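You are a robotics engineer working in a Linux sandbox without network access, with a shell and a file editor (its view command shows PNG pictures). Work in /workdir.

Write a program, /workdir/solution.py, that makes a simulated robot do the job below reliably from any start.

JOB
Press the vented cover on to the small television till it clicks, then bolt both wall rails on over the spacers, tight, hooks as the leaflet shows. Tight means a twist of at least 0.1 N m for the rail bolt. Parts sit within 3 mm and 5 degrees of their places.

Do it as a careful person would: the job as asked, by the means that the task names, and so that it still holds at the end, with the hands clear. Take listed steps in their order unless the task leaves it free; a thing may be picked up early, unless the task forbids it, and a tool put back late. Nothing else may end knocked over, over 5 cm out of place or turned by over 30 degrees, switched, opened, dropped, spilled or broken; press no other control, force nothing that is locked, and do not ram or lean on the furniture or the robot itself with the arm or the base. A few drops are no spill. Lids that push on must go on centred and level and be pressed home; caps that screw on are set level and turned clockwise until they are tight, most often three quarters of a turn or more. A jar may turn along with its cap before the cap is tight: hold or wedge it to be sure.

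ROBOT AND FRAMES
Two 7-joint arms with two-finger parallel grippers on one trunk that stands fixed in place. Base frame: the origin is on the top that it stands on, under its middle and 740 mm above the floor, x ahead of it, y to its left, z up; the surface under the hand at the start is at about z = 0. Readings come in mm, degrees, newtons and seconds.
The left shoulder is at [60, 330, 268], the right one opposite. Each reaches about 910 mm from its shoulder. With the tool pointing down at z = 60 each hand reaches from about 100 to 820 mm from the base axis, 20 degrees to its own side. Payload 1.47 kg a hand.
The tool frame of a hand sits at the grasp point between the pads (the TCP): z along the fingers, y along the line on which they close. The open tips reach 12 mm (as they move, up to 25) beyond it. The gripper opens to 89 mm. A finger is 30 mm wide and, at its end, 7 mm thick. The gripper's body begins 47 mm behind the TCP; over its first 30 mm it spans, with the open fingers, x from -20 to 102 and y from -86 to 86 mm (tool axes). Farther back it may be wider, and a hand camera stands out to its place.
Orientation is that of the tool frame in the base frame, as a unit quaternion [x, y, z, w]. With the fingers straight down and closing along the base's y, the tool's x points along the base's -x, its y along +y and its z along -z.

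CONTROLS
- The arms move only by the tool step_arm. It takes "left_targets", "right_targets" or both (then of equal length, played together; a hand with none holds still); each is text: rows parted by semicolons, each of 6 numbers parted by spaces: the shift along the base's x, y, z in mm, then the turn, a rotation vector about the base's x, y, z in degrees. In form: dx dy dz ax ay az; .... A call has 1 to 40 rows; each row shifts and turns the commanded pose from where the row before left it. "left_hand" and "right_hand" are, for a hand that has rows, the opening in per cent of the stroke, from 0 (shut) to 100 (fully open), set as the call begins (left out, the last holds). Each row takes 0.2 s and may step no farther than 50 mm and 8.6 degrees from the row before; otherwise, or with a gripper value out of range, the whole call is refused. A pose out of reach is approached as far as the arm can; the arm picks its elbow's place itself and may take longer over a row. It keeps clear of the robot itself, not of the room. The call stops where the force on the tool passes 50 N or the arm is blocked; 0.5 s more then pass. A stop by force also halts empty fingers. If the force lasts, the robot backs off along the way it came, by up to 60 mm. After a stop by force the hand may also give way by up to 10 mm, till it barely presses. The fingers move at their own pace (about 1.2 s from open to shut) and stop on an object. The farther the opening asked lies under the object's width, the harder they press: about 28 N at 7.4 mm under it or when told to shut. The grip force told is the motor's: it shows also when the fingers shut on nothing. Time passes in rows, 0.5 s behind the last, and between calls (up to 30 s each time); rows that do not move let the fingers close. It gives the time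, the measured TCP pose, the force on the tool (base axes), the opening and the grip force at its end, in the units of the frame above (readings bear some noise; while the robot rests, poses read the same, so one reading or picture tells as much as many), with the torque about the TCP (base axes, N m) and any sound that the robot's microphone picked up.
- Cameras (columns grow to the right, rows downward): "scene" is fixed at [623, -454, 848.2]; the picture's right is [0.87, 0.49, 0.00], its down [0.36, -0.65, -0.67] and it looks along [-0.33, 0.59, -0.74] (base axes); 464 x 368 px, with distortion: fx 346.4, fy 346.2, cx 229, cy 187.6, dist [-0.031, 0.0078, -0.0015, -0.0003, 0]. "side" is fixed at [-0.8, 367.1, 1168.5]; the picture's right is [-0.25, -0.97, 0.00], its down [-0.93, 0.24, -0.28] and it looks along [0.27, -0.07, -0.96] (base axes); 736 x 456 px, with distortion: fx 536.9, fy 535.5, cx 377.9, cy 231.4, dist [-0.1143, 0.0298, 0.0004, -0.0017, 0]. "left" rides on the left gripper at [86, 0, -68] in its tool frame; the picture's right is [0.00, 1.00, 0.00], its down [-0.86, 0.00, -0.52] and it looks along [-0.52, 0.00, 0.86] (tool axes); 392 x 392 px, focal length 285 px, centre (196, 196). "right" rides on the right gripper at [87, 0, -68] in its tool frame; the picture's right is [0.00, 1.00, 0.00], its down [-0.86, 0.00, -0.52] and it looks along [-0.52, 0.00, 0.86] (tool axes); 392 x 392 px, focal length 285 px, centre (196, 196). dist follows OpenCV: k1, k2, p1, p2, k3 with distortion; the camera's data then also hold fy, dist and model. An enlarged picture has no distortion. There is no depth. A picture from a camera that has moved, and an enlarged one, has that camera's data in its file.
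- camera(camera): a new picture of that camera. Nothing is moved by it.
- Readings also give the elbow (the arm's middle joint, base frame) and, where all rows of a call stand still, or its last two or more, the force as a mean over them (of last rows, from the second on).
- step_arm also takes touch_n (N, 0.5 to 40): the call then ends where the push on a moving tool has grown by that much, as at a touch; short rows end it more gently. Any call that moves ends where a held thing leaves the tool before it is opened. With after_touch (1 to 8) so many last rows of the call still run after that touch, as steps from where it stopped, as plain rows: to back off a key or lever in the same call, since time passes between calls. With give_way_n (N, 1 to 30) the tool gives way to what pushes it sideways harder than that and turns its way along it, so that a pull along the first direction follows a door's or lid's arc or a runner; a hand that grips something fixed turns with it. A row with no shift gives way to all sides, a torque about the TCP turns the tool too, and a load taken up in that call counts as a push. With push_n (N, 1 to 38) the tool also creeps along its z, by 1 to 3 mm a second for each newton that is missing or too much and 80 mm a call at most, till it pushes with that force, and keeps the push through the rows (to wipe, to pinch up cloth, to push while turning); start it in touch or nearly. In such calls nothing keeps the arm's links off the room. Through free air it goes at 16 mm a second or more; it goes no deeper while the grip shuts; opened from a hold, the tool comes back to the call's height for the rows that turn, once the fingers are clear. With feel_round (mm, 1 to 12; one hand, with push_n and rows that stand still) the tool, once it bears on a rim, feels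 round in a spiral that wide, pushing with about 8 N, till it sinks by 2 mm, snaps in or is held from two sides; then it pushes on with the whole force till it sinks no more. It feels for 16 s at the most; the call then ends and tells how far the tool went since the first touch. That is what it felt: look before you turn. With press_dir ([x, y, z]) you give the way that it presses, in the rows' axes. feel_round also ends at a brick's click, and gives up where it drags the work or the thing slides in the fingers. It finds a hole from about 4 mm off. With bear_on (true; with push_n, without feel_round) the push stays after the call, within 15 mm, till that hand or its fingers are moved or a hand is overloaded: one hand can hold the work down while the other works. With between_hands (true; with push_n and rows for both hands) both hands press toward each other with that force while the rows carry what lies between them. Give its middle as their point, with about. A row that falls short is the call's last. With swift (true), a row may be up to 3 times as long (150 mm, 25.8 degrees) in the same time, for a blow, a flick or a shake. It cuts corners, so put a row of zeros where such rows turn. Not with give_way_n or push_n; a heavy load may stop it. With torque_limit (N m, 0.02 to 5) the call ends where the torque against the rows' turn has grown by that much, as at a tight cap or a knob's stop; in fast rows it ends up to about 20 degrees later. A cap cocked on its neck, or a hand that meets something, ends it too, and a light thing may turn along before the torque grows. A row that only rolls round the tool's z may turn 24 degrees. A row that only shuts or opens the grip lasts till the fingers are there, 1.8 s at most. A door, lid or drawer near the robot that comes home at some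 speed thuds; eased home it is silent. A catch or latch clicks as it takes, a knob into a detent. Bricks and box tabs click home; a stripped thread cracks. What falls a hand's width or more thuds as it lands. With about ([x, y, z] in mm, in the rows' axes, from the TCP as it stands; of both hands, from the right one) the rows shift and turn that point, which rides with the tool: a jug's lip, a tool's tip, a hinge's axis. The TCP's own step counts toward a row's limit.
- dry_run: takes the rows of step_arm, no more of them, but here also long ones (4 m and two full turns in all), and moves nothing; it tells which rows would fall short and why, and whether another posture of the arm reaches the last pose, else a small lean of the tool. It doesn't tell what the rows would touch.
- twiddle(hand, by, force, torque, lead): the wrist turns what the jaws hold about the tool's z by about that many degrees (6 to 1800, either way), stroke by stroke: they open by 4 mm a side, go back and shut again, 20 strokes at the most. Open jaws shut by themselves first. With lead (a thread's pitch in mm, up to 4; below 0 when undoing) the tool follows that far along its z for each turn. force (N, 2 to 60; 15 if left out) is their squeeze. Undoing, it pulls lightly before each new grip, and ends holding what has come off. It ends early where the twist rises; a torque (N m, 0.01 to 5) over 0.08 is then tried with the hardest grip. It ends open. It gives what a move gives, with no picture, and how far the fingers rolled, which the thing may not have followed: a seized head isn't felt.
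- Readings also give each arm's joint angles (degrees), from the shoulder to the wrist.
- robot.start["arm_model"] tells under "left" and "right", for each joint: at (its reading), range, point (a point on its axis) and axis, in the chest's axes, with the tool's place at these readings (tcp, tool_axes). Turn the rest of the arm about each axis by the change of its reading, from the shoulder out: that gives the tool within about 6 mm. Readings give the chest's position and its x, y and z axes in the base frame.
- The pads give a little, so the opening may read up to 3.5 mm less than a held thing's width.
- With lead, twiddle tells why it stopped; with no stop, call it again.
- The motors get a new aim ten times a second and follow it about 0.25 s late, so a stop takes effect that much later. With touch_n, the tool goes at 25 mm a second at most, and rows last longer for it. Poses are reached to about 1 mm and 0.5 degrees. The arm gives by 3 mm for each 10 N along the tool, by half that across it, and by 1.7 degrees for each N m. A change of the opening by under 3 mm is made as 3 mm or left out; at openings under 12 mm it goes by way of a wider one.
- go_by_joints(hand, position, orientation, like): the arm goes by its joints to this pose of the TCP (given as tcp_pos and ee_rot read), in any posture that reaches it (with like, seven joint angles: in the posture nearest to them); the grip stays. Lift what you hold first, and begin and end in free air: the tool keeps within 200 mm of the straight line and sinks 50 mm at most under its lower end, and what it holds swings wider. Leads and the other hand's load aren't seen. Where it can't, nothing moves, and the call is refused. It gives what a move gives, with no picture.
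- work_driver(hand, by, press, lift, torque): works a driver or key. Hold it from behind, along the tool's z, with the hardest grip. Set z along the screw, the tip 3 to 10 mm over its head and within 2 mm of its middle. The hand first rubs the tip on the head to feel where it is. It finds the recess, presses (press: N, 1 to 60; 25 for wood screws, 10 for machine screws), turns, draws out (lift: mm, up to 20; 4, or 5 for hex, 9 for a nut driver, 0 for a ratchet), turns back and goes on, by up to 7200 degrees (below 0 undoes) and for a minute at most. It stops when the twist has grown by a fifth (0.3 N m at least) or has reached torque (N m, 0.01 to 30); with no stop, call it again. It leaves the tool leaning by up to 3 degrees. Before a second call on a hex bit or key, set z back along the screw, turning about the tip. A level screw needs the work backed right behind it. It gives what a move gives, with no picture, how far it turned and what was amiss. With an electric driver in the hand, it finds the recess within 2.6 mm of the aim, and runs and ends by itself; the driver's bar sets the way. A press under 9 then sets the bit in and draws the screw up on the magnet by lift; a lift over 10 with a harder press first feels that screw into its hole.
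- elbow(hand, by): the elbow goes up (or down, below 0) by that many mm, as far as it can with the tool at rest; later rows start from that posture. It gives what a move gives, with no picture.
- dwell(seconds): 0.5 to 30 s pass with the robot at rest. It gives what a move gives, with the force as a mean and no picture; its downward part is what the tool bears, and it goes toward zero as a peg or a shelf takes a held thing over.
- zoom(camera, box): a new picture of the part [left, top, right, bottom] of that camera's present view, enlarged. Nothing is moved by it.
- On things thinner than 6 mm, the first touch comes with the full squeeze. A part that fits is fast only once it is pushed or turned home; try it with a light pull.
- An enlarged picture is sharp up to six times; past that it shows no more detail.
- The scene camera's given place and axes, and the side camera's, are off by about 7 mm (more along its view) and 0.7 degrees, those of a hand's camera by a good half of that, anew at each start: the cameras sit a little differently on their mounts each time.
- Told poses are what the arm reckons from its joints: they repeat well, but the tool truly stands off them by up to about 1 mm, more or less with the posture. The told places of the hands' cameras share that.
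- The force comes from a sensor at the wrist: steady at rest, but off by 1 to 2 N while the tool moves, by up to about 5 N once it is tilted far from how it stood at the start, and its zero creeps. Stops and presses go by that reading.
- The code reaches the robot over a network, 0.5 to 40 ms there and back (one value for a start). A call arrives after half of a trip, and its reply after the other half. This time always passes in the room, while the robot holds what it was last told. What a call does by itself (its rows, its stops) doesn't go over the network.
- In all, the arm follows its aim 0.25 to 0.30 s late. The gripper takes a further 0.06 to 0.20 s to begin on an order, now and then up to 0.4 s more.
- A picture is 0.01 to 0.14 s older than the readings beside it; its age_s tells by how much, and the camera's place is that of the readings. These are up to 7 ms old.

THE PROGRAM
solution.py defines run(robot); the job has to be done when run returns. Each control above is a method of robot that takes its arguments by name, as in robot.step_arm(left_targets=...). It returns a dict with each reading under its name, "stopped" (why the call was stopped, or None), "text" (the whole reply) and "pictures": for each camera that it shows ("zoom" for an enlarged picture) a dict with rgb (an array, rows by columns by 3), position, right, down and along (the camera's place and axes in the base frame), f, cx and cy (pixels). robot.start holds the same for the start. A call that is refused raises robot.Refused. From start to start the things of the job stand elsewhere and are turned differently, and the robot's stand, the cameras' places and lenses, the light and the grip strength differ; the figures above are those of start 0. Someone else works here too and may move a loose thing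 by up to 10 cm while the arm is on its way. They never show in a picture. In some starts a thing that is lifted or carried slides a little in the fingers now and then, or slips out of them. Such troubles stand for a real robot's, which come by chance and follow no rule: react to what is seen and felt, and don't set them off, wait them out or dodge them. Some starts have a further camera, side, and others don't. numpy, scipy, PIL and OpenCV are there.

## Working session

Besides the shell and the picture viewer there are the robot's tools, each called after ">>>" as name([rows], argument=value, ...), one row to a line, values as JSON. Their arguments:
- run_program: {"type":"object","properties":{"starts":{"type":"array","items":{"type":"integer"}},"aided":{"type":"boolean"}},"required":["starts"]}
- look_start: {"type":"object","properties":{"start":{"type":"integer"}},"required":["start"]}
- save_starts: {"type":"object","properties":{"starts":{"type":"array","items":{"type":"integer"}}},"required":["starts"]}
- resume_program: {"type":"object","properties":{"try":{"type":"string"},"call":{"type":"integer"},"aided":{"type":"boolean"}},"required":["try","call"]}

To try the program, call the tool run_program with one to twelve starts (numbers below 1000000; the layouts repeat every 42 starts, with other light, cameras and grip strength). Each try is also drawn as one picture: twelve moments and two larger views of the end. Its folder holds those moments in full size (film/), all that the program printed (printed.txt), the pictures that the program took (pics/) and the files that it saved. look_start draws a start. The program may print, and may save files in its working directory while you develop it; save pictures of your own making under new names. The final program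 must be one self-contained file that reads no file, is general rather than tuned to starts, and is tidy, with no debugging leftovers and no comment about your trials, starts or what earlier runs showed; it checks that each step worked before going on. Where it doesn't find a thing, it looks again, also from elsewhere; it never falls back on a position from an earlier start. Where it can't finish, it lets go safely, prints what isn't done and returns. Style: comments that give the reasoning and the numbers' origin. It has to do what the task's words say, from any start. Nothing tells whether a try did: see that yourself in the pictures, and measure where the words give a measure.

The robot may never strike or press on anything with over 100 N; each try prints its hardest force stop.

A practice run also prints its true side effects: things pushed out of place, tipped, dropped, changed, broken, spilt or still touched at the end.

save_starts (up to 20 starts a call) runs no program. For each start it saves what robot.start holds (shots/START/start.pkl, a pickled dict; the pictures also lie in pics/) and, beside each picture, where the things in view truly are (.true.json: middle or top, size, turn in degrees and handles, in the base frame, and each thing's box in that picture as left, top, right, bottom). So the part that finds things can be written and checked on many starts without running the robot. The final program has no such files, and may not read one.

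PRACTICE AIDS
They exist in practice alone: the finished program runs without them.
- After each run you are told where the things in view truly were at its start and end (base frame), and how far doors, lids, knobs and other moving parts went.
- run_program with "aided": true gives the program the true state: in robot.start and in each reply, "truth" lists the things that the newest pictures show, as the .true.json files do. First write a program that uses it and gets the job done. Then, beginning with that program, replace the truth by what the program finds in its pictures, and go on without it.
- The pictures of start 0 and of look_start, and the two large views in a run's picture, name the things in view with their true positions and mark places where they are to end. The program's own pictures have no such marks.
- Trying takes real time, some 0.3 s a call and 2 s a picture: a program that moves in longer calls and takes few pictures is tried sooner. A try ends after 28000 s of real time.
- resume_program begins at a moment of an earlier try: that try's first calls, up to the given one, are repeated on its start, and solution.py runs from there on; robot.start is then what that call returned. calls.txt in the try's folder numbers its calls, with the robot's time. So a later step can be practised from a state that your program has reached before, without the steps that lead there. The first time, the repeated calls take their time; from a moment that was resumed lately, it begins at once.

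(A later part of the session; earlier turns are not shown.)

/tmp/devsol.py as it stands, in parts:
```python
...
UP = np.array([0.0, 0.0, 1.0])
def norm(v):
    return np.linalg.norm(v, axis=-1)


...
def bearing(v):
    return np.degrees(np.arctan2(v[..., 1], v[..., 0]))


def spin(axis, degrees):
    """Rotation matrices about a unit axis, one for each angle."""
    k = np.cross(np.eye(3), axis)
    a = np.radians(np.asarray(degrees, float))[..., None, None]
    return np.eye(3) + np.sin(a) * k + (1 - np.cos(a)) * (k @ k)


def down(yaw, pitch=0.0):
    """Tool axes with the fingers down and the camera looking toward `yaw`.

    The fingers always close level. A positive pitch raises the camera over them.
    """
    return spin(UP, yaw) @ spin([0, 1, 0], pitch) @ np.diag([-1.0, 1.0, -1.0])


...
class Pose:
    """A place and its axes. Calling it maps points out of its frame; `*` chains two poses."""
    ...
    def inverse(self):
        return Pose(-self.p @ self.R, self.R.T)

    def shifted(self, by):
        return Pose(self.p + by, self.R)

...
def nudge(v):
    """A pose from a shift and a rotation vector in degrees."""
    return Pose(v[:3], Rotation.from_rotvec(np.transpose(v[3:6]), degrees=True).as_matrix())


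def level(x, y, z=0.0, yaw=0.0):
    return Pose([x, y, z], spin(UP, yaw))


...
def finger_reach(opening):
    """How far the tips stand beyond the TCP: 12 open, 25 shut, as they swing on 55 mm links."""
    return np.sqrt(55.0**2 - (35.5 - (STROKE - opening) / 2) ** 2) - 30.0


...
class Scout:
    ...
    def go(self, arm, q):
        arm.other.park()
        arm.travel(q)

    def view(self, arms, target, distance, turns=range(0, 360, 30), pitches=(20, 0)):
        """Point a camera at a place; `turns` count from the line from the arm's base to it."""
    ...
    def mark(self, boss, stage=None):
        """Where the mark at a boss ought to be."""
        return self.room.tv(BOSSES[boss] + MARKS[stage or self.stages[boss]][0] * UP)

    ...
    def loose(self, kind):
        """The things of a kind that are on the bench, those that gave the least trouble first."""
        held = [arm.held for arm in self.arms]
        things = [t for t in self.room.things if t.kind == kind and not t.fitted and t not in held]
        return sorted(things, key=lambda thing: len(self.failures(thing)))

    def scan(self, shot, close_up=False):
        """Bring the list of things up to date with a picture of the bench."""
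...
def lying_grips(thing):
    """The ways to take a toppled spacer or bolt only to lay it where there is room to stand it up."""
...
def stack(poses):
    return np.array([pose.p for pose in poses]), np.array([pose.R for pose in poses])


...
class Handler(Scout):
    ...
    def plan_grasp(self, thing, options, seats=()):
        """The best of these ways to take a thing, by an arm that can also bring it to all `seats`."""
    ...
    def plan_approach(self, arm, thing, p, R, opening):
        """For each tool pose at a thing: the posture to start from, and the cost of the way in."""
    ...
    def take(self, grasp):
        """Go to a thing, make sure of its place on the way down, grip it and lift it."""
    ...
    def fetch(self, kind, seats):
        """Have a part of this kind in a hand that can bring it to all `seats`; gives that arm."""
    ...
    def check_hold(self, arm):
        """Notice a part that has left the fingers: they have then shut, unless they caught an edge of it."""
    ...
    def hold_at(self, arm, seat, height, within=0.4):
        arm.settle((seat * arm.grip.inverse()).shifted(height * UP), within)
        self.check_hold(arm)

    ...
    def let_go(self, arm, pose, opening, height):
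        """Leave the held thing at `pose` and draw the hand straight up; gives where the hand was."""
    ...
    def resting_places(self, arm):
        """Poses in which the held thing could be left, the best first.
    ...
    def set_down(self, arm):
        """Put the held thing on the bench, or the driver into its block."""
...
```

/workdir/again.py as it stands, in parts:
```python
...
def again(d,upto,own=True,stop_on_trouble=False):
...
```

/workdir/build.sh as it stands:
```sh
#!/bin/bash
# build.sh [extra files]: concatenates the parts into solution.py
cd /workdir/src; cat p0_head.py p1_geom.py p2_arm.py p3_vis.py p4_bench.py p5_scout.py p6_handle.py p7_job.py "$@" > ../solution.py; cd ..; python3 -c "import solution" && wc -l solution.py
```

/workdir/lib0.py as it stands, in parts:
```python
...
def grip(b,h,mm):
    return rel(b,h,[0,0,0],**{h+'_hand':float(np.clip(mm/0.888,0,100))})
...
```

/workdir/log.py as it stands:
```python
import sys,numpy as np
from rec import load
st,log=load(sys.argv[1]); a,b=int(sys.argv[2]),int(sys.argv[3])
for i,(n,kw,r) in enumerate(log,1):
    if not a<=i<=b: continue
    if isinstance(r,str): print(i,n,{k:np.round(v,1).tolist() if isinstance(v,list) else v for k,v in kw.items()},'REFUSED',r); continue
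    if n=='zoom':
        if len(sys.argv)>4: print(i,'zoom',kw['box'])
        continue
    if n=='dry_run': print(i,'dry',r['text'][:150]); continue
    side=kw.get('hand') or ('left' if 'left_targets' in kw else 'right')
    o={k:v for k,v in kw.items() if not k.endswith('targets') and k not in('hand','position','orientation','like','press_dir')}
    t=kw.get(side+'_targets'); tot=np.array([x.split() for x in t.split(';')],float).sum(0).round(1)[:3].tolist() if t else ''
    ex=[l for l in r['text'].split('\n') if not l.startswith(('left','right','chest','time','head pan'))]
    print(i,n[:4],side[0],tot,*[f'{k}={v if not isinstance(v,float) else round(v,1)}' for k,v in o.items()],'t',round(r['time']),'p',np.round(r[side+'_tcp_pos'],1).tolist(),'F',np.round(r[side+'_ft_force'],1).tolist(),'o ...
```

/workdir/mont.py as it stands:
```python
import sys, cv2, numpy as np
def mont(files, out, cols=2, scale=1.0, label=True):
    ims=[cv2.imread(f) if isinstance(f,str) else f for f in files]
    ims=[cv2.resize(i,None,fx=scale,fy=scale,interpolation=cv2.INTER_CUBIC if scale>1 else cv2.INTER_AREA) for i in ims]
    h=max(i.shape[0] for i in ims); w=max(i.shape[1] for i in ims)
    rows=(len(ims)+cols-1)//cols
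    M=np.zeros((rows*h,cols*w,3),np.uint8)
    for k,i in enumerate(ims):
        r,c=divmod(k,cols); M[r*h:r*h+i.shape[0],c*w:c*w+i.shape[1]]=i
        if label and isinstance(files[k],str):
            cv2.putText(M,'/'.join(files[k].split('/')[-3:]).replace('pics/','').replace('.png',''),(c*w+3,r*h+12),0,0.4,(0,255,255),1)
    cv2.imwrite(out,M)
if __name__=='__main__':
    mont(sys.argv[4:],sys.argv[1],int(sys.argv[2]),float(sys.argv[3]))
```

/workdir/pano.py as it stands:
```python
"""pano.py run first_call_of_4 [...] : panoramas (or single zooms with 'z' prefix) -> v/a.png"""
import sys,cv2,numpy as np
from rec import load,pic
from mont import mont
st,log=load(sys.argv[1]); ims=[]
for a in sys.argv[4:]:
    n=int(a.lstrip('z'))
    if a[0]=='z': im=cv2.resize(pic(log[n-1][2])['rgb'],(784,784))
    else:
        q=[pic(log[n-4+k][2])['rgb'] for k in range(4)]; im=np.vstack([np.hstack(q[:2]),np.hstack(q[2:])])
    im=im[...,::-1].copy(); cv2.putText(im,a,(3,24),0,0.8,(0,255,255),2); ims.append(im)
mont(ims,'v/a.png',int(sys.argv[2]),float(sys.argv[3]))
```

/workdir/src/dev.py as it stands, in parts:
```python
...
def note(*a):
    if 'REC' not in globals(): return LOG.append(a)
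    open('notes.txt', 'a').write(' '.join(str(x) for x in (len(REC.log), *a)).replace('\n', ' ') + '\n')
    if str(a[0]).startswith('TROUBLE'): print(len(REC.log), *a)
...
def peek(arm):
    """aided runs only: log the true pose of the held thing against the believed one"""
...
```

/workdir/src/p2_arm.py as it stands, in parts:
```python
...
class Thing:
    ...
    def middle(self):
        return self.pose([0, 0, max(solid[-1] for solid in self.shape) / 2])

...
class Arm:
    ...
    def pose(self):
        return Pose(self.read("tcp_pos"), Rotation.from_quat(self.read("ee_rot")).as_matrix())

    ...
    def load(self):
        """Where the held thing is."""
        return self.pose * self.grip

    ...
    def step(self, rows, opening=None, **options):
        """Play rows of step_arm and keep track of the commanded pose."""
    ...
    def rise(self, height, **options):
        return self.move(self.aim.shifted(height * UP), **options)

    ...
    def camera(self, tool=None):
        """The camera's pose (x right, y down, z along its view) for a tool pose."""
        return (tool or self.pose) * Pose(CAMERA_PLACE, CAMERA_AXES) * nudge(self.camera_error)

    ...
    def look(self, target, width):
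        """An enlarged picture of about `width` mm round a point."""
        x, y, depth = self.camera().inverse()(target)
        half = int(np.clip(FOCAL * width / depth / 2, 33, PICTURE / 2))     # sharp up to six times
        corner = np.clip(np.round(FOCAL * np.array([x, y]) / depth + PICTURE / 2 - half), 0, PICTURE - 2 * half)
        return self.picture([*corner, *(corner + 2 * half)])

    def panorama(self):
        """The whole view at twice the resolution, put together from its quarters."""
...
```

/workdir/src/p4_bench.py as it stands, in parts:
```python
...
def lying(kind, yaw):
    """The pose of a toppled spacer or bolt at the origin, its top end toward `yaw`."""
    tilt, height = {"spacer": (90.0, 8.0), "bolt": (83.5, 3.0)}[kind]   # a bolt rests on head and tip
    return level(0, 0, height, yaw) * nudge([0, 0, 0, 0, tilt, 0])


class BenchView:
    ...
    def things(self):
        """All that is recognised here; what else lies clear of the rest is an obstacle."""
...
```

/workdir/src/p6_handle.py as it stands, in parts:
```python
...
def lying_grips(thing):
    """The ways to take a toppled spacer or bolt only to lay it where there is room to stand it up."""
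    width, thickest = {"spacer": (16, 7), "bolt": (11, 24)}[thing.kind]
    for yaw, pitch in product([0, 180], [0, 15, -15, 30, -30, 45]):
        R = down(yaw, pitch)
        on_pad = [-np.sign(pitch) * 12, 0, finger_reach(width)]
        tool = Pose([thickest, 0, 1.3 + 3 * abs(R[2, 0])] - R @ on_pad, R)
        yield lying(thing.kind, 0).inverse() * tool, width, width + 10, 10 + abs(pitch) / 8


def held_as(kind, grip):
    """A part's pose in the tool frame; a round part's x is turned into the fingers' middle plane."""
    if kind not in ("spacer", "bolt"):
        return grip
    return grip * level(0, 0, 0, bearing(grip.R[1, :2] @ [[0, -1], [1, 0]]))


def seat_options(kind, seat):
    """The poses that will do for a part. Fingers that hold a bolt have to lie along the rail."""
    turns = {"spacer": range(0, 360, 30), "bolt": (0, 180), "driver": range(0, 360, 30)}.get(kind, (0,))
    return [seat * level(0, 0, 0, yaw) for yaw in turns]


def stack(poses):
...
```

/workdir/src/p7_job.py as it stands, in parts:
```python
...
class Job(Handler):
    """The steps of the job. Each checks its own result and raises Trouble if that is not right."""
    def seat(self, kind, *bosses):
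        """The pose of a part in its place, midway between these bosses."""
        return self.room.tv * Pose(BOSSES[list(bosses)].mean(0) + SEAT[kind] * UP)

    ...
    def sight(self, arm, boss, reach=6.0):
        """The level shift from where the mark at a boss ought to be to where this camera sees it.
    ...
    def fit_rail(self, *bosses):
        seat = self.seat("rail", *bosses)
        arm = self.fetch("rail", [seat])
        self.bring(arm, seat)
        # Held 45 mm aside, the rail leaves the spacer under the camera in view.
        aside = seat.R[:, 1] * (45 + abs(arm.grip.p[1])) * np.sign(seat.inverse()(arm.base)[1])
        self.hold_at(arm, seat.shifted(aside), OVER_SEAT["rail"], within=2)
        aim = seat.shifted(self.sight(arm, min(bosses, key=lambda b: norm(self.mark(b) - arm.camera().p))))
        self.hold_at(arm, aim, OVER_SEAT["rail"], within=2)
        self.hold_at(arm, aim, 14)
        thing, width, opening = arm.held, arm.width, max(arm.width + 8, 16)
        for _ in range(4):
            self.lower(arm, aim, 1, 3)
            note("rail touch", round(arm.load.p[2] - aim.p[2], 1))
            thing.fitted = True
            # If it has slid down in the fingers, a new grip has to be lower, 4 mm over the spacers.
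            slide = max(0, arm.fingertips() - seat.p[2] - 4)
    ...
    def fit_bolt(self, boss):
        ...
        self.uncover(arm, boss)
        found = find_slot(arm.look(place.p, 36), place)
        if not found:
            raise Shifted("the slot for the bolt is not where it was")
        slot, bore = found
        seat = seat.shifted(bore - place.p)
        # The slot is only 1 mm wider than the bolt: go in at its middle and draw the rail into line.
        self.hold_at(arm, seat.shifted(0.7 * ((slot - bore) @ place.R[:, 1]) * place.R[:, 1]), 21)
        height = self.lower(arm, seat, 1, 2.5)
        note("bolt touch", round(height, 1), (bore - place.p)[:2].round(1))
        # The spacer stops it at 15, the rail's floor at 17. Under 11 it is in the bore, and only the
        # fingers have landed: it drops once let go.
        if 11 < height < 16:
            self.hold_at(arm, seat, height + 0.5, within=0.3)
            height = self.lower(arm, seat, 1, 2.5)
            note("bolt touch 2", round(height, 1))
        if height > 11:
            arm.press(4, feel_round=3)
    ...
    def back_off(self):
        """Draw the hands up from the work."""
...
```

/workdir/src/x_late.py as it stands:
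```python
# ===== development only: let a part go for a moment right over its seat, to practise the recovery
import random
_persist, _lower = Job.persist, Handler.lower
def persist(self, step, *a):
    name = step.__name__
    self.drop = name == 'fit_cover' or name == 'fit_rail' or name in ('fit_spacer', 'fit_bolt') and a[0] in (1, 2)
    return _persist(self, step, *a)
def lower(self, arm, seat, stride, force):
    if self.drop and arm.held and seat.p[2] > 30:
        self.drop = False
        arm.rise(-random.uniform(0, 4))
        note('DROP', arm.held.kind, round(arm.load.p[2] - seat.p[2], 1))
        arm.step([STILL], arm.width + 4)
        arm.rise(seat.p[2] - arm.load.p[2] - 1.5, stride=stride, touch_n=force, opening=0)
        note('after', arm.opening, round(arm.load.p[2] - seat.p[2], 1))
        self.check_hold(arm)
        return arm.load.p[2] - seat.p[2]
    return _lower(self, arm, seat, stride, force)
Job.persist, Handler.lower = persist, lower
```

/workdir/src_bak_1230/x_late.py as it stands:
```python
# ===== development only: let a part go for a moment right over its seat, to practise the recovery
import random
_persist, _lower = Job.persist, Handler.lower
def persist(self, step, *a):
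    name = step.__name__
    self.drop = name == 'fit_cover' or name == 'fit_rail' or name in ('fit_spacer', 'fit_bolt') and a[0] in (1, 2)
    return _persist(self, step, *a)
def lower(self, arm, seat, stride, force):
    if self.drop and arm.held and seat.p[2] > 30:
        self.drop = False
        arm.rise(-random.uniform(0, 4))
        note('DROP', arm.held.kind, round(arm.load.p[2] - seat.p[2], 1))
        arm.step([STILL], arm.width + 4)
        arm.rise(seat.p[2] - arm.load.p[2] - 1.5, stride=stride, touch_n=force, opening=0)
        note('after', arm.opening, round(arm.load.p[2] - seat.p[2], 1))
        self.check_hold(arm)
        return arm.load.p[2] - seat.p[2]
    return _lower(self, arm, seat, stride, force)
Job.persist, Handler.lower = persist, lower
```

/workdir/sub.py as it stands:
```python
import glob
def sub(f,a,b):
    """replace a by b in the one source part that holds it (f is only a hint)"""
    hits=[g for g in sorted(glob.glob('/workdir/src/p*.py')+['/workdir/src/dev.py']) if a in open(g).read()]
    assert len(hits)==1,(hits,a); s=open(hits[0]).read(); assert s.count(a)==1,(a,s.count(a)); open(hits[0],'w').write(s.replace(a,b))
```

```bash
cd /workdir && python3 log.py runs/051_start337 368 384 | cut -c1-420; python3 pano.py runs/051_start337 2 0.9 384 327
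```

```text
369 go_b l  t 438 p [106.7, 67.7, 174.1] F [-0.1, -0.1, -0.2] o 10.8
370 go_b l  t 440 p [298.9, 259.6, 151.8] F [-0.4, 0.1, 0.0] o 10.8
373 step l [-0.6, -0.4, -34.0] t 442 p [298.3, 258.8, 118.5] F [0.0, 0.1, 0.4] o 10.8
374 step l [0.0, 0.0, -22.7] touch_n=2.5 t 446 p [298.4, 259.5, 98.9] F [0.0, -0.2, 0.2] o 10.8 stops so far: 1, the hardest at 50 N stopped in row 21 (left hand): the force on the tool passed its limit at 50 N (the readings are from after the
375 step l [0.0, 0.0, 0.0] left_hand=15.8 t 447 p [298.3, 259.6, 98.9] F [-0.1, 0.0, 0.3] o 13.6 stops so far: 1, the hardest at 50 N
376 step l [0.0, 0.0, 40.0] t 448 p [298.7, 259.6, 138.9] F [-0.2, -0.1, 0.0] o 13.6 stops so far: 1, the hardest at 50 N
378 go_b l  t 450 p [240.8, 112.8, 152.0] F [-0.1, -0.3, 0.2] o 13.6 stops so far: 1, the hardest at 50 N
379 go_b l  t 451 p [92.7, 16.7, 164.9] F [0.0, 0.1, 0.0] o 13.6 stops so far: 1, the hardest at 50 N
380 step l [0.0, 0.0, 0.0] left_hand=100.0 t 453 p [92.6, 16.5, 164.8] F [-0.1, -0.2, 0.1] o 88.8 stops so far: 1, the hardest at 50 N
```

View /workdir/v/a.png

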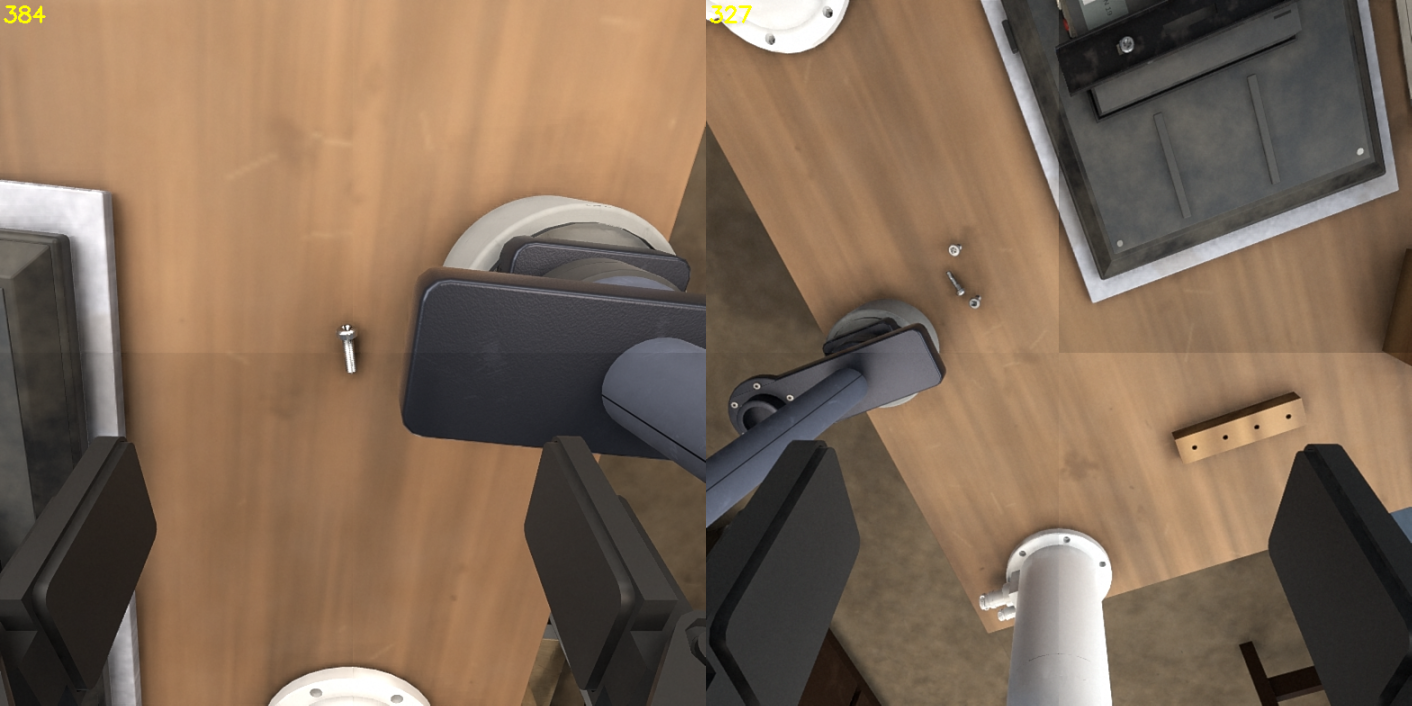

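```bash
cd /workdir && cat > /tmp/c.py <<'E'
import pickle,glob,cv2,numpy as np
n=0
for f in sorted(glob.glob('runs/0[3-5]*/rec.pkl')):
    try: s,log=pickle.load(open(f,'rb'))
    except Exception: continue
    n+=1
    for i,(name,kw,r) in enumerate(log):
        if isinstance(r,dict) and r.get('stopped') and 'limit at' in r['stopped']: print(f,i+1,name,{k:v for k,v in kw.items() if 'targets' not in k},r['stopped'][:200])
print(n)
s,log=pickle.load(open('runs/051_start334/rec.pkl','rb'))
ims=[cv2.resize(cv2.imdecode(log[i-1][2]['pictures']['zoom']['rgb'],1)[...,::-1],(260,260)) for i in (229,270,272,274,356,358)]
cv2.imwrite('v/a.png',np.hstack(ims))
E
python3 /tmp/c.py; python3 log.py runs/051_start334 271 275 | cut -c1-200;  python3 log.py runs/051_start334 351 372 | cut -c1-160; sed -n '/^362 /,/^40[0-9] /p' runs/051_start334/notes.txt | head -12
```

```text
runs/051_start337/rec.pkl 374 step_arm {'touch_n': 2.5} stopped in row 21 (left hand): the force on the tool passed its limit at 50 N (the readings are from after the stop); the commanded pose is now the measured one
119
271 go_b l  t 332 p [301.1, 159.5, 155.8] F [0.0, 0.9, -1.6] o 34.0
273 step l [-0.0, 45.0, 0.0] t 333 p [301.0, 204.9, 155.0] F [-0.2, 0.3, -1.7] o 34.0
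275 go_b l  t 335 p [328.0, 452.3, 304.2] F [-0.2, 0.4, -1.7] o 34.0
351 go_b r  t 410 p [538.0, -193.9, 335.6] F [-0.3, 0.0, 0.2] o 88.7
352 go_b r  t 413 p [397.9, -519.5, 397.8] F [-0.4, 0.2, 0.2] o 88.7
353 go_b r  t 414 p [124.7, -570.6, 451.1] F [-0.3, 0.5, 0.9] o 88.7
354 go_b l  t 416 p [350.2, 433.5, 304.1] F [-0.3, 0.6, -1.5] o 34.0
355 go_b l  t 418 p [300.0, 159.4, 155.5] F [-0.1, 0.5, -1.4] o 34.0
357 step l [-1.7, 45.1, 1.1] t 419 p [298.5, 205.5, 156.6] F [-0.5, 0.4, -1.7] o 34.0
359 step l [0.4, -45.7, 0.0] t 420 p [298.5, 158.7, 156.5] F [-0.4, 0.5, -1.5] o 34.0
360 step l [0.0, 0.0, -46.0] t 422 p [298.6, 159.5, 110.9] F [-0.1, 0.6, -1.8] o 34.0
361 step l [0.3, -0.2, -0.2] t 422 p [298.7, 159.4, 111.1] F [0.2, 0.8, -2.0] o 34.0
362 step l [0.0, 0.0, -15.9] touch_n=3 t 426 p [299.7, 158.8, 99.9] F [0.0, 0.3, -0.5] o 34.0 stopped in row 14 (left hand): the force on the tool changed by as
363 step l [0.0, 0.0, 0.0] left_hand=47.3 t 427 p [299.6, 158.8, 99.8] F [0.0, 0.4, 0.2] o 42.4
364 step l [0.0, 0.0, 90.0] t 428 p [299.2, 159.0, 189.7] F [-0.4, 0.6, -0.2] o 42.4
367 go_b l  t 431 p [342.4, 427.4, 322.7] F [0.2, 0.4, 0.3] o 42.4
368 go_b l  t 432 p [124.7, 572.1, 450.4] F [-0.1, 0.5, -0.2] o 42.4
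369 go_b r  t 435 p [345.2, -524.1, 290.3] F [-0.4, 0.3, 0.3] o 88.7
370 go_b r  t 436 p [401.7, -291.0, 123.0] F [-0.1, -0.1, 0.7] o 88.7
362 rail touch 3.4
365   slot 0.91 1.0 [0.6 0.3]
366   slot 0.93 1.0 [ 1.  -0.8]
366 rail error (array([ 0.8, -0.3]), -0.6)
372 bore 0.0 0.77
372 measure bolt 0.77 [-1.   0.4  0. ]
375 bore 0.0 0.64
375 measure bolt 0.64 [ 0.  -0.5  0. ]
382 grip bolt right 10.8 [ 0.5 -0.1  0.2] 0
383 in hand bolt 0 [-1.  0.  0.] 0.0 0.86
385 in hand bolt 1 [ 0.   0.1 -0.1] -0.8 1.0
388 in hand bolt 1 [ 0.   0.1 -0. ] -0.8 0.98
```

View /workdir/v/a.png

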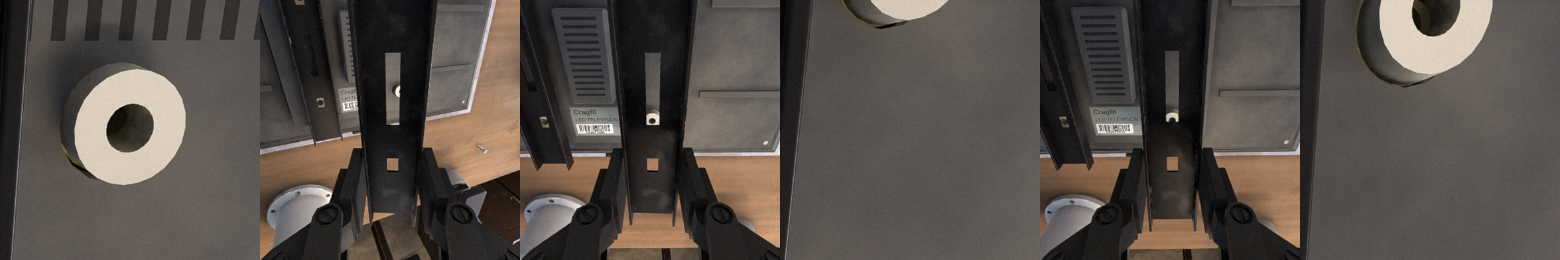

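```bash
cd /workdir && cat > /tmp/e.py <<'E'
from sub import sub
sub('', '''    """The ways to take a toppled spacer or bolt only to lay it where there is room to stand it up."""
    width, thickest = {"spacer": (16, 7), "bolt": (11, 24)}[thing.kind]
    for yaw, pitch in product([0, 180], [0, 15, -15, 30, -30, 45]):
        R = down(yaw, pitch)
        on_pad = [-np.sign(pitch) * 12, 0, finger_reach(width)]
        tool = Pose([thickest, 0, 1.3 + 3 * abs(R[2, 0])] - R @ on_pad, R)
        yield lying(thing.kind, 0).inverse() * tool, width, width + 10, 10 + abs(pitch) / 8


def held_as(kind, grip):
    """A part's pose in the tool frame; a round part's x is turned into the fingers' middle plane."""
    if kind not in ("spacer", "bolt"):
        return grip
''', '''    """The ways to take a toppled spacer or bolt only to lay it where there is room to stand it up.

    It is held by its thickest place or, where it lies alongside something, by its ends.
    """
    thickness, thickest, length = {"spacer": (16, 7, 14), "bolt": (11, 24, 26)}[thing.kind]
    for yaw, pitch in product([0, 90, 180, 270], [0, 15, -15, 30, -30, 45]):
        width, x, cost = (length, length / 2, 16) if yaw % 180 else (thickness, thickest, 10)
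        R = down(yaw, pitch)
        on_pad = [-np.sign(pitch) * 12, 0, finger_reach(width)]
        tool = Pose([x, 0, 1.3 + 3 * abs(R[2, 0])] - R @ on_pad, R)
        yield lying(thing.kind, 0).inverse() * tool, width, width + 10, cost + abs(pitch) / 8


def by_its_ends(grip):
    return abs(grip.R[1, 2]) > 0.7


def held_as(kind, grip):
    """A part's pose in the tool frame; a round part's x is turned into the fingers' middle plane."""
    if kind not in ("spacer", "bolt") or by_its_ends(grip):
        return grip
''')
sub('', '''        self.check_hold(arm)
        kind, load = arm.held.kind, arm.load
''', '''        self.check_hold(arm)
        if by_its_ends(arm.grip):       # the pads hide all that could be measured
            return
        kind, load = arm.held.kind, arm.load
''')
sub('', '''    def lower(self, arm, seat, stride, force):
        """Lower the held part till it touches; gives how far over its seat it still is."""
        arm.rise(seat.p[2] - arm.load.p[2] - 1.5, stride=stride, touch_n=force)
''', '''    def lower(self, arm, seat, stride, force, lowest=-1.5):
        """Lower the held part till it touches; gives how far over its seat it still is."""
        arm.rise(seat.p[2] + lowest - arm.load.p[2], stride=stride, touch_n=force)
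''')
sub('', '''        height = self.lower(arm, seat, 1, 2.5)
        note("bolt touch", ''', '''        height = self.lower(arm, seat, 1, 2.5, lowest=2)    # its thread is a hard stop: let it fall the rest
        note("bolt touch", ''')
sub('', '''            height = self.lower(arm, seat, 1, 2.5)
            note("bolt touch 2"''', '''            height = self.lower(arm, seat, 1, 2.5, lowest=2)
            note("bolt touch 2"''')
sub('', '''        aim = seat.shifted(self.sight(arm, min(bosses, key=lambda b: norm(self.mark(b) - arm.camera().p))))
''', '''        near, far = sorted(bosses, key=lambda boss: norm(self.mark(boss) - arm.camera().p))
        _, y, depth = arm.camera().inverse()(self.mark(near))
        aim = seat.shifted(self.sight(arm, near if abs(y) < 0.55 * depth else far))     # the view spans 0.69
''')
E
PYTHONPATH=/workdir python3 /tmp/e.py
sed -i 's/def lower(self, arm, seat, stride, force):/def lower(self, arm, seat, stride, force, **k):/; s/return _lower(self, arm, seat, stride, force)/return _lower(self, arm, seat, stride, force, **k)/' src/x_late.py
cat > src/x_lie.py <<'E'


# ===== development only: topple a part and lay it, by its ends, alongside the mat or the mast
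_persist = Job.persist
def hard_places(self, kind, which):
    r, length = {'spacer': (8, 14), 'bolt': (5.5, 26)}[kind]
    tv = self.room.tv
    if which == 'mat':
        return [tv * level(-140 - r - 2, y) * lying(kind, yaw) for y in (-60, 60, -120, 120, 0) for yaw in (90, 270)]
    return [level(*(spin(UP, a) @ [d, 0, 0])[:2], 0, a) * lying(kind, yaw) for d in (88, 97) for a in (25, -25, 0, 50, -50) for yaw in (90, 270)]
def lay(self, kind, boss, which):
    arm = self.fetch(kind, [self.seat(kind, boss)]); thing = arm.held
    rest = next(r for r in self.resting_places(arm))
    rests = [r for r, _ in zip(self.resting_places(arm), range(16))]
    for rest in rests:      # let it go leaning by 55 degrees
        places = [rest * level(0, 0, 7, yaw) * nudge([0, 0, 0, 0, t, 0]) for yaw in range(0, 360, 30) for t in (55, -55)]
        q, costs = self.plan_approach(arm, thing, *stack([p * arm.grip.inverse() for p in places]), 30)
        if np.isfinite(costs.min()): break
    self.go(arm, q[costs.argmin()]); self.hold_at(arm, places[costs.argmin()], 0, within=2)
    self.let_go(arm, rest, 30, 80); self.room.things.remove(thing)
    arm = self.view(self.arms, rest.p, 260, pitches=(25, 10)); self.scan(arm.panorama())
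    thing = min(self.loose(kind), key=lambda t: norm(t.middle() - rest.p))
    self.scan(arm.look(thing.middle(), 80), close_up=True)
    note('LAID', kind, thing.middle().round(), round(thing.pose.tilt))
    if not thing.toppled: return
    for _ in range(3):
        try:
            grasp = self.plan_grasp(thing, [o for o in lying_grips(thing) if by_its_ends(o[0].inverse()) and (abs(o[0].R[0, 2]) < 0.98) == (which == 'mat')])
            self.take(grasp); break
        except Trouble as t: note('LAY TROUBLE', t)
    self.resting_places = lambda arm: hard_places(self, kind, which)
    try: self.set_down(grasp.arm)
    except Trouble as t:
        note('LAY TROUBLE', t); del self.resting_places; self.set_down(grasp.arm); return
    del self.resting_places
    note('LAID at', which, thing.middle().round(), round(bearing(thing.pose.R[:, 2])))
    self.room.things.remove(thing); self.lost_at = thing.middle(); peek(None)
def persist(self, step, *a):
    if step.__name__ in ('fit_spacer', 'fit_bolt') and a[0] in (0, 2):
        kind = step.__name__[4:]
        try: lay(self, kind, a[0], 'mat' if a[0] else 'mast')
        except Exception: note('TROUBLE in lay', traceback.format_exc()[-400:]); self.back_off()
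    return _persist(self, step, *a)
Job.persist = persist
E
./build.sh dev.py x_lie.py
```

```text
2343 solution.py
```

>>> run_program(starts=[337,346], aided=true)

```text
start 337: the program ran to its end; ended at 1240 s after 954 calls; force stops 1, the hardest at 50 N; side effects: none; picture: runs/052_start337/film.png
truly, at the start (base frame, mm): rail spacer middle [364.0, 669.0, 7.0], turned 159.0 degrees; rail spacer middle [539.0, 448.0, 7.0], turned 27.0 degrees; rail spacer middle [485.0, 637.0, 7.0], turned 161.0 degrees; rail spacer middle [127.0, 443.0, 7.0], turned -172.0 degrees; short wall rail middle [210.0, -85.0, 13.0], turned -88.0 degrees; short wall rail middle [318.0, -145.0, 13.0], turned 92.0 degrees; vented cover middle [206.0, 605.0, 19.0], turned -70.0 degrees; rail bolt middle [86.0, -123.0, 13.0], turned -90.0 degrees; rail bolt middle [135.0, -222.0, 13.0], turned -115.0 degrees; electric cross screwdriver middle [525.0, -151.0, 159.0], turned -112.0 degrees; way bar (green end pushed in: it drives in; red: o middle [520.0, -149.0, 108.0], slid to 5.0 (shut -5.0, open 5.0); electric cross screwdriver shaft middle [525.0, -151.0, 55.0], turned to 0.0 degrees (shut 0.0, open 360.0); tool block middle [526.0, -151.0, 35.0], turned -112.0 degrees; leaflet middle [631.0, 210.0, 133.0], turned -90.0 degrees; small television middle [357.0, 210.0, 33.0], turned -90.0 degrees; cross screwdriver middle [535.0, 579.0, 15.0], turned -86.0 degrees
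truly, at the end (base frame, mm): rail spacer middle [300.0, 261.0, 62.0], turned -77.0 degrees; rail spacer middle [401.0, 261.0, 62.0], turned 157.0 degrees; short wall rail middle [350.0, 159.0, 82.0], turned -90.0 degrees; short wall rail middle [351.0, 260.0, 82.0], turned -90.0 degrees; vented cover middle [350.0, 210.0, 56.0], turned -90.0 degrees; rail bolt middle [300.0, 260.0, 62.0], turned 108.0 degrees; rail bolt middle [300.0, 160.0, 62.0], turned 119.0 degrees; rail bolt middle [400.0, 160.0, 62.0], turned 135.0 degrees; rail bolt middle [400.0, 260.0, 62.0], turned -149.0 degrees
truly, parts that move: way bar (green end pushed in: it drives in; red: o slides from -5 (shut) to 5 (open) mm: 5 at the start, 5 to 5 on the way, 5 at the end; electric cross screwdriver shaft turns from 0 (shut) to 360 (open) degrees: 0 at the start, -7656.6 to 0 on the way, -7656.6 at the end
105 TROUBLE in lay ^^^^^^^^^^^^^^^^^^^^^^^^^^^^^^^^^^^^^^
  File "solution.py", line 1855, in hold_at
    arm.settle((seat * arm.grip.inverse()).shifted(height * UP), within)
    ~~~~~~~~~~^^^^^^^^^^^^^^^^^^^^^^^^^^^^^^^^^^^^^^^^^^^^^^^^^^^^^^^^^^
  File "solution.py", line 596, in settle
    raise Trouble(f"the {self.side} hand does not get to its place")
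<run_path>.Trouble: the left hand does not get to its place

167 TROUBLE in lay ^^^^^^^^^^^^^^^^^^^^^^^^^^^^^^^^^^^^^^
  File "solution.py", line 1855, in hold_at
    arm.settle((seat * arm.grip.inverse()).shifted(height * UP), within)
    ~~~~~~~~~~^^^^^^^^^^^^^^^^^^^^^^^^^^^^^^^^^^^^^^^^^^^^^^^^^^^^^^^^^^
  File "solution.py", line 596, in settle
    raise Trouble(f"the {self.side} hand does not get to its place")
<run_path>.Trouble: the left hand does not get to its place

222 TROUBLE fit_rail (2, 3) the left arm was stopped: stopped (left hand): the held thing left the tool; the commanded pose is now the measured one
417 TROUBLE in lay Traceback (most recent call last):
  File "solution.py", line 2340, in persist
    try: lay(self, kind, a[0], 'mat' if a[0] else 'mast')
         ~~~^^^^^^^^^^^^^^^^^^^^^^^^^^^^^^^^^^^^^^^^^^^^^
  File "solution.py", line 2321, in lay
    thing = min(self.loose(kind), key=lambda t: norm(t.middle() - rest.p))
ValueError: min() iterable argument is empty

577 TROUBLE fit_bolt (2,) a bolt had first to be moved to a free spot
736 TROUBLE fit_bolt (3,) no bolt is to be found
814 TROUBLE fit_bolt (3,) a bolt had first to be moved to a free spot
Done: the cover is on and both rails are bolted tight.
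calls 900 cpu 736

start 346: the program ran to its end; ended at 747 s after 705 calls; force stops 0; side effects: none; picture: runs/052_start346/film.png
truly, at the start (base frame, mm): rail spacer middle [464.0, 583.0, 7.0], turned 12.0 degrees; rail spacer middle [401.0, 553.0, 7.0], turned -19.0 degrees; rail spacer middle [454.0, 484.0, 7.0], turned -145.0 degrees; rail spacer middle [336.0, 624.0, 7.0], turned -59.0 degrees; short wall rail middle [359.0, -184.0, 13.0], turned -93.0 degrees; short wall rail middle [289.0, -254.0, 13.0], turned 81.0 degrees; vented cover middle [244.0, 469.0, 19.0], turned -65.0 degrees; rail bolt middle [146.0, -219.0, 13.0], turned 50.0 degrees; rail bolt middle [84.0, -100.0, 13.0], turned -63.0 degrees; cross screwdriver middle [567.0, 467.0, 15.0], turned -74.0 degrees; electric cross screwdriver middle [555.0, -205.0, 159.0], turned -106.0 degrees; leaflet middle [631.0, 110.0, 133.0], turned -90.0 degrees; way bar (green end pushed in: it drives in; red: o middle [551.0, -204.0, 108.0], slid to 5.0 (shut -5.0, open 5.0); small television middle [357.0, 110.0, 33.0], turned -90.0 degrees; electric cross screwdriver shaft middle [556.0, -205.0, 55.0], turned to 0.0 degrees (shut 0.0, open 360.0); tool block middle [556.0, -205.0, 35.0], turned -106.0 degrees
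truly, at the end (base frame, mm): rail spacer middle [401.0, 160.0, 62.0], turned -38.0 degrees; rail spacer middle [400.0, 60.0, 62.0], turned -94.0 degrees; rail spacer middle [299.0, 60.0, 62.0], turned 96.0 degrees; rail spacer middle [300.0, 160.0, 62.0], turned -120.0 degrees; short wall rail middle [351.0, 160.0, 82.0], turned -90.0 degrees; short wall rail middle [350.0, 60.0, 82.0], turned -90.0 degrees; vented cover middle [350.0, 110.0, 56.0], turned -90.0 degrees; rail bolt middle [400.0, 60.0, 67.0], turned 6.0 degrees; rail bolt middle [203.0, -23.0, 4.0], turned 180.0 degrees
truly, parts that move: way bar (green end pushed in: it drives in; red: o slides from -5 (shut) to 5 (open) mm: 5 at the start, 5 to 5 on the way, 5 at the end; electric cross screwdriver shaft turns from 0 (shut) to 360 (open) degrees: 0 at the start, 0 to 0 on the way, 0 at the end
214 TROUBLE in lay ^^^^^^^^^^^^^^^^^^^^^^^^^^^^^^^^^^^^^^
  File "solution.py", line 1855, in hold_at
    arm.settle((seat * arm.grip.inverse()).shifted(height * UP), within)
    ~~~~~~~~~~^^^^^^^^^^^^^^^^^^^^^^^^^^^^^^^^^^^^^^^^^^^^^^^^^^^^^^^^^^
  File "solution.py", line 596, in settle
    raise Trouble(f"the {self.side} hand does not get to its place")
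<run_path>.Trouble: the left hand does not get to its place

242 TROUBLE fit_spacer (3,) the spacer has been moved
260 TROUBLE fit_spacer (3,) the spacer has been moved
287 TROUBLE fit_spacer (3,) a spacer had first to be moved to a free spot
574 TROUBLE fit_bolt (2,) a bolt had first to be moved to a free spot
610 TROUBLE fit_bolt (3,) no hand can take a bolt
616 TROUBLE fit_bolt (3,) no hand can take a bolt
622 TROUBLE fit_bolt (3,) no hand can take a bolt
628 TROUBLE fit_bolt (3,) no hand can take a bolt
634 TROUBLE fit_bolt (3,) no hand can take a bolt
640 TROUBLE fit_bolt (3,) no hand can take a bolt
646 TROUBLE fit_bolt (3,) no hand can take a bolt
652 TROUBLE fit_bolt (3,) no hand can take a bolt
Stopped, as no hand can take a bolt. Not done: put in bolt 4, tighten bolt 1, tighten bolt 2, tighten bolt 3, tighten bolt 4, put the driver back
calls 655 cpu 133
```

```bash
cd /workdir && python3 /tmp/c.py | grep 052; for s in 337 346; do echo == $s; grep "LAID\|LAY\|TROUBLE fit\|grip bolt\|bolt touch\|grip spacer" runs/052_start$s/notes.txt | cut -c1-120 | head -40; done; grep "truth" runs/052_start346/notes.txt | grep -o "^[0-9]* \|'ail bolt', \[[^]]*\], [-0-9.]*, [-0-9.A-Za-z]*" | tr '\n' ' ' | cut -c1-2500; python3 pano.py runs/052_start346 2 0.8 609
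```

```text
runs/052_start337/rec.pkl 163 step_arm {} stopped in row 4 (left hand): the force on the tool passed its limit at 50 N (the readings are from after the stop); the commanded pose is now the measured one
== 337
96 grip spacer left 15.2 [0.3 0.3 0.2] 0
132 grip spacer left 14.7 [-0.1 -0.2  0.6] 0
158 grip spacer left 15.6 [ 0.1  0.8 -0.6] 10
193 grip spacer left 16.1 [ 0.4  0.  -0.3] 30
222 TROUBLE fit_rail (2, 3) the left arm was stopped: stopped (left hand): the held thing left the tool; the commanded p
314 grip bolt right 10.8 [ 0.1  0.3 -0.1] 30
330 LAID bolt [  86. -123.   13.] 0
340 grip bolt right 10.8 [ 0.7 -1.2  0.4] 10
349 bolt touch 2.3 [ 1.3 -0.2]
378 grip bolt right 10.8 [-0.3  0.5  0.6] 0
386 bolt touch 2.3 [ 0.2 -0.6]
403 grip bolt left 10.8 [-0.6  0.1 -0.1] 0
567 grip bolt left 10.3 [ 0.3 -0.1  0.2] 23
577 TROUBLE fit_bolt (2,) a bolt had first to be moved to a free spot
589 grip bolt left 10.8 [ 0.  -0.8 -0.5] 10
598 bolt touch 0.7 [-0.6  0.9]
736 TROUBLE fit_bolt (3,) no bolt is to be found
804 grip bolt left 10.3 [ 0.6 -0.3  0.1] 24
814 TROUBLE fit_bolt (3,) a bolt had first to be moved to a free spot
825 grip bolt left 10.3 [ 0.2 -0.1  0.1] 0
838 bolt touch 2.9 [0.3 0.8]
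== 346
106 grip spacer left 15.6 [ 0.  -0.1  0.3] 0
127 LAID spacer [455. 626.   8.] 90
137 grip spacer left 14.0 [ 0.2 -0.4 -0.2] 0
138 LAY TROUBLE the spacer cannot be set down
152 grip spacer left 16.1 [ 0.1  0.3 -0.2] 0
179 grip spacer left 16.1 [0.1 0.3 0.3] 0
204 grip spacer left 15.6 [ 0.2  0.2 -0.5] 0
242 TROUBLE fit_spacer (3,) the spacer has been moved
260 TROUBLE fit_spacer (3,) the spacer has been moved
278 grip spacer left 14.8 [ 0.5 -0.1  0.3] 20
287 TROUBLE fit_spacer (3,) a spacer had first to be moved to a free spot
299 grip spacer left 16.1 [ 0.3  0.3 -0.1] 0
390 grip bolt right 10.9 [ 0.8 -0.  -0.7] 0
405 LAID bolt [ 486. -424.    4.] 84
414 grip bolt right 26.0 [-0.2  0.  -0.7] 0
415 LAY TROUBLE the bolt cannot be set down
429 grip bolt right 10.9 [-0.1  0.2  0.1] 0
438 bolt touch 2.3 [-0.5  1.3]
454 grip bolt right 10.9 [-0.   0.6  0.1] 20
468 bolt touch 1.1 [0.1 0.9]
485 grip bolt right 10.9 [-0.3  0.2  0. ] 10
501 LAID bolt [ 147. -108.    4.] 84
510 grip bolt right 26.5 [0.  0.4 0.2] 15
516 LAID at mat [202. -23.   4.] -90
566 grip bolt right 10.4 [ 0.5 -0.3  0.3] 24
574 TROUBLE fit_bolt (2,) a bolt had first to be moved to a free spot
590 grip bolt right 10.9 [0.2 0.2 0.2] 0
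600 bolt touch 2.6 [-0.5  0.5]
610 TROUBLE fit_bolt (3,) no hand can take a bolt
616 TROUBLE fit_bolt (3,) no hand can take a bolt
622 TROUBLE fit_bolt (3,) no hand can take a bolt
628 TROUBLE fit_bolt (3,) no hand can take a bolt
634 TROUBLE fit_bolt (3,) no hand can take a bolt
640 TROUBLE fit_bolt (3,) no hand can take a bolt
646 TROUBLE fit_bolt (3,) no hand can take a bolt
652 TROUBLE fit_bolt (3,) no hand can take a bolt
242  'ail bolt', [146.0, -219.0, 13.0], 50.0, 0 'ail bolt', [84.0, -100.0, 13.0], -63.0, 0 260  'ail bolt', [146.0, -219.0, 13.0], 50.0, 0 'ail bolt', [84.0, -100.0, 13.0], -63.0, 0 287  'ail bolt', [146.0, -219.0, 13.0], 50.0, 0 'ail bolt', [84.0, -100.0, 13.0], -63.0, 0 516  'ail bolt', [400.0, 60.0, 67.0], 6.0, 0 'ail bolt', [203.0, -23.0, 4.0], 180.0, 82 574  'ail bolt', [481.0, -414.0, 13.0], 16.0, 0 'ail bolt', [400.0, 60.0, 67.0], 6.0, 0 'ail bolt', [203.0, -23.0, 4.0], 180.0, 82 610  'ail bolt', [300.0, 60.0, 67.0], 93.0, 0 'ail bolt', [300.0, 160.0, 67.0], 46.0, 0 'ail bolt', [400.0, 60.0, 67.0], 6.0, 0 'ail bolt', [203.0, -23.0, 4.0], 180.0, 82 616  'ail bolt', [300.0, 60.0, 67.0], 93.0, 0 'ail bolt', [300.0, 160.0, 67.0], 46.0, 0 'ail bolt', [400.0, 60.0, 67.0], 6.0, 0 'ail bolt', [203.0, -23.0, 4.0], 180.0, 82 622  'ail bolt', [300.0, 60.0, 67.0], 93.0, 0 'ail bolt', [300.0, 160.0, 67.0], 46.0, 0 'ail bolt', [400.0, 60.0, 67.0], 6.0, 0 'ail bolt', [203.0, -23.0, 4.0], 180.0, 82 628  'ail bolt', [300.0, 60.0, 67.0], 93.0, 0 'ail bolt', [300.0, 160.0, 67.0], 46.0, 0 'ail bolt', [400.0, 60.0, 67.0], 6.0, 0 'ail bolt', [203.0, -23.0, 4.0], 180.0, 82 634  'ail bolt', [300.0, 60.0, 67.0], 93.0, 0 'ail bolt', [300.0, 160.0, 67.0], 46.0, 0 'ail bolt', [400.0, 60.0, 67.0], 6.0, 0 'ail bolt', [203.0, -23.0, 4.0], 180.0, 82 640  'ail bolt', [300.0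, 60.0, 67.0], 93.0, 0 'ail bolt', [300.0, 160.0, 67.0], 46.0, 0 'ail bolt', [400.0, 60.0, 67.0], 6.0, 0 'ail bolt', [203.0, -23.0, 4.0], 180.0, 82 646  'ail bolt', [300.0, 60.0, 67.0], 93.0, 0 'ail bolt', [300.0, 160.0, 67.0], 46.0, 0 'ail bolt', [400.0, 60.0, 67.0], 6.0, 0 'ail bolt', [203.0, -23.0, 4.0], 180.0, 82 652  'ail bolt', [300.0, 60.0, 67.0], 93.0, 0 'ail bolt', [300.0, 160.0, 67.0], 46.0, 0 'ail bolt', [400.0, 60.0, 67.0], 6.0, 0 'ail bolt', [203.0, -23.0, 4.0], 180.0, 82 
```

View /workdir/v/a.png

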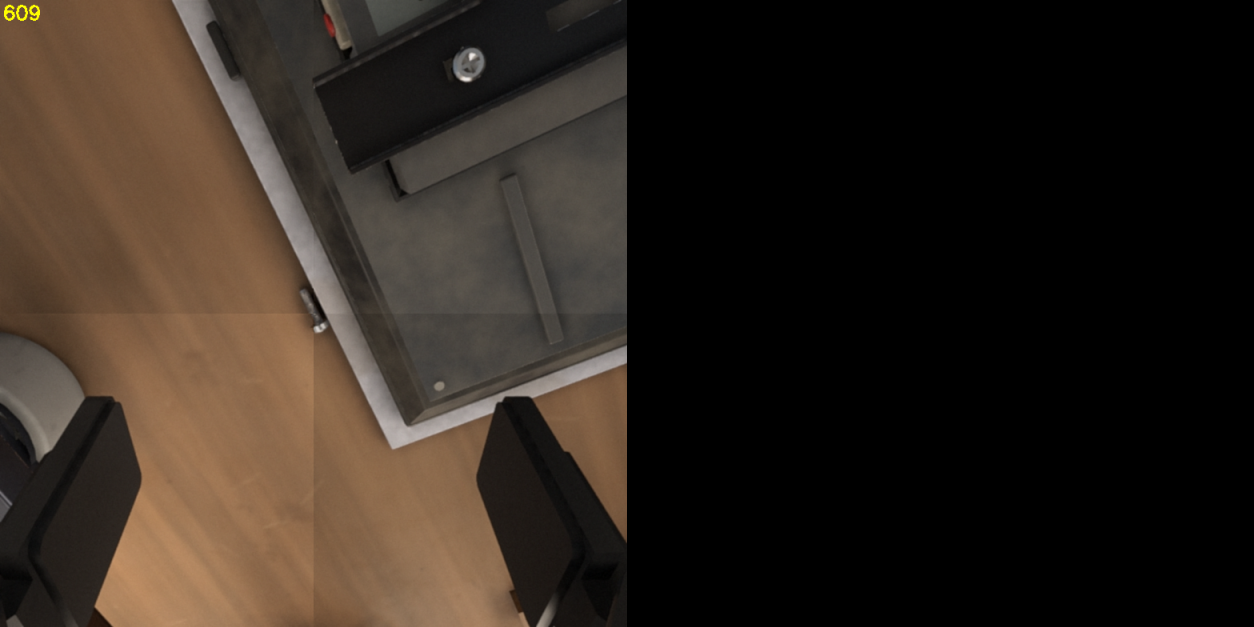

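```bash
cd /workdir && cat > /tmp/a.py <<'E'
import sys; sys.path.insert(0,'/workdir')
from again import *
import pickle
m,job=again('runs/052_start346',610)
for t in job.loose('bolt')+job.loose('other')+job.loose('spacer'): print(t.kind,t.middle().round(1),round(t.pose.tilt),round(m.bearing(t.pose.R[:,2])),t.on_set,t.certain)
print([l for l in m.LOG if l[0]>516 and l[1] in('fallen','survey')][:14])
t=job.loose('bolt')[0]
for name in ('lying_grips','righting_grips'):
    o=list(getattr(m,name)(t)); p,R=m.stack([t.pose*x[0] for x in o])
    for arm in job.arms:
        print(name,arm.side,[round(float(job.plan_approach(arm,t,p[i:i+1],R[i:i+1],o[i][2])[1][0]),1) for i in range(len(o))])
print(job.room.tv.p)
E
python3 /tmp/a.py 2>&1 | tail -9 | cut -c1-1200
```

```text
bolt [203.5 -22.8   5.7] 90 -87 True False
other [574.7 472.1  16. ] 0 0 False False
[(522, 'survey', 'right', array([ 342., -258.,  426.]), {'cover': 0, 'spacer': 0, 'rail': 0, 'bolt': 1, 'driver': 1, 'bolt block': 1, 'other': 1}), (537, 'fallen', 'bolt', 0.35, array([215.1, 110.8,  -2.2]), 90, 0), (537, 'fallen', 'bolt', 0.39, array([342.5,  59. ,  72.3]), -71, 48), (537, 'fallen', 'bolt', 0.44, array([341. ,  56.9,  85.2]), 92, 95), (537, 'fallen', 'bolt', 0.36, array([249.6, -84. ,  23.8]), 90, 0), (537, 'fallen', 'bolt', 0.64, array([213.6, -68.2,   8.5]), 173, 83), (537, 'fallen', 'bolt', 0.83, array([203.5, -22.8,   5.7]), 3, 90)]
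lying_grips right [inf, inf, inf, inf, inf, inf, inf, inf, inf, inf, inf, inf, inf, inf, inf, inf, inf, inf, inf, inf, inf, inf, inf, inf]
lying_grips left [inf, inf, inf, inf, inf, inf, inf, inf, inf, inf, inf, inf, inf, inf, inf, inf, inf, inf, inf, inf, inf, inf, inf, inf]
righting_grips right [inf, inf]
righting_grips left [inf, inf]
[350.10872513 108.92949703   0.        ]
```

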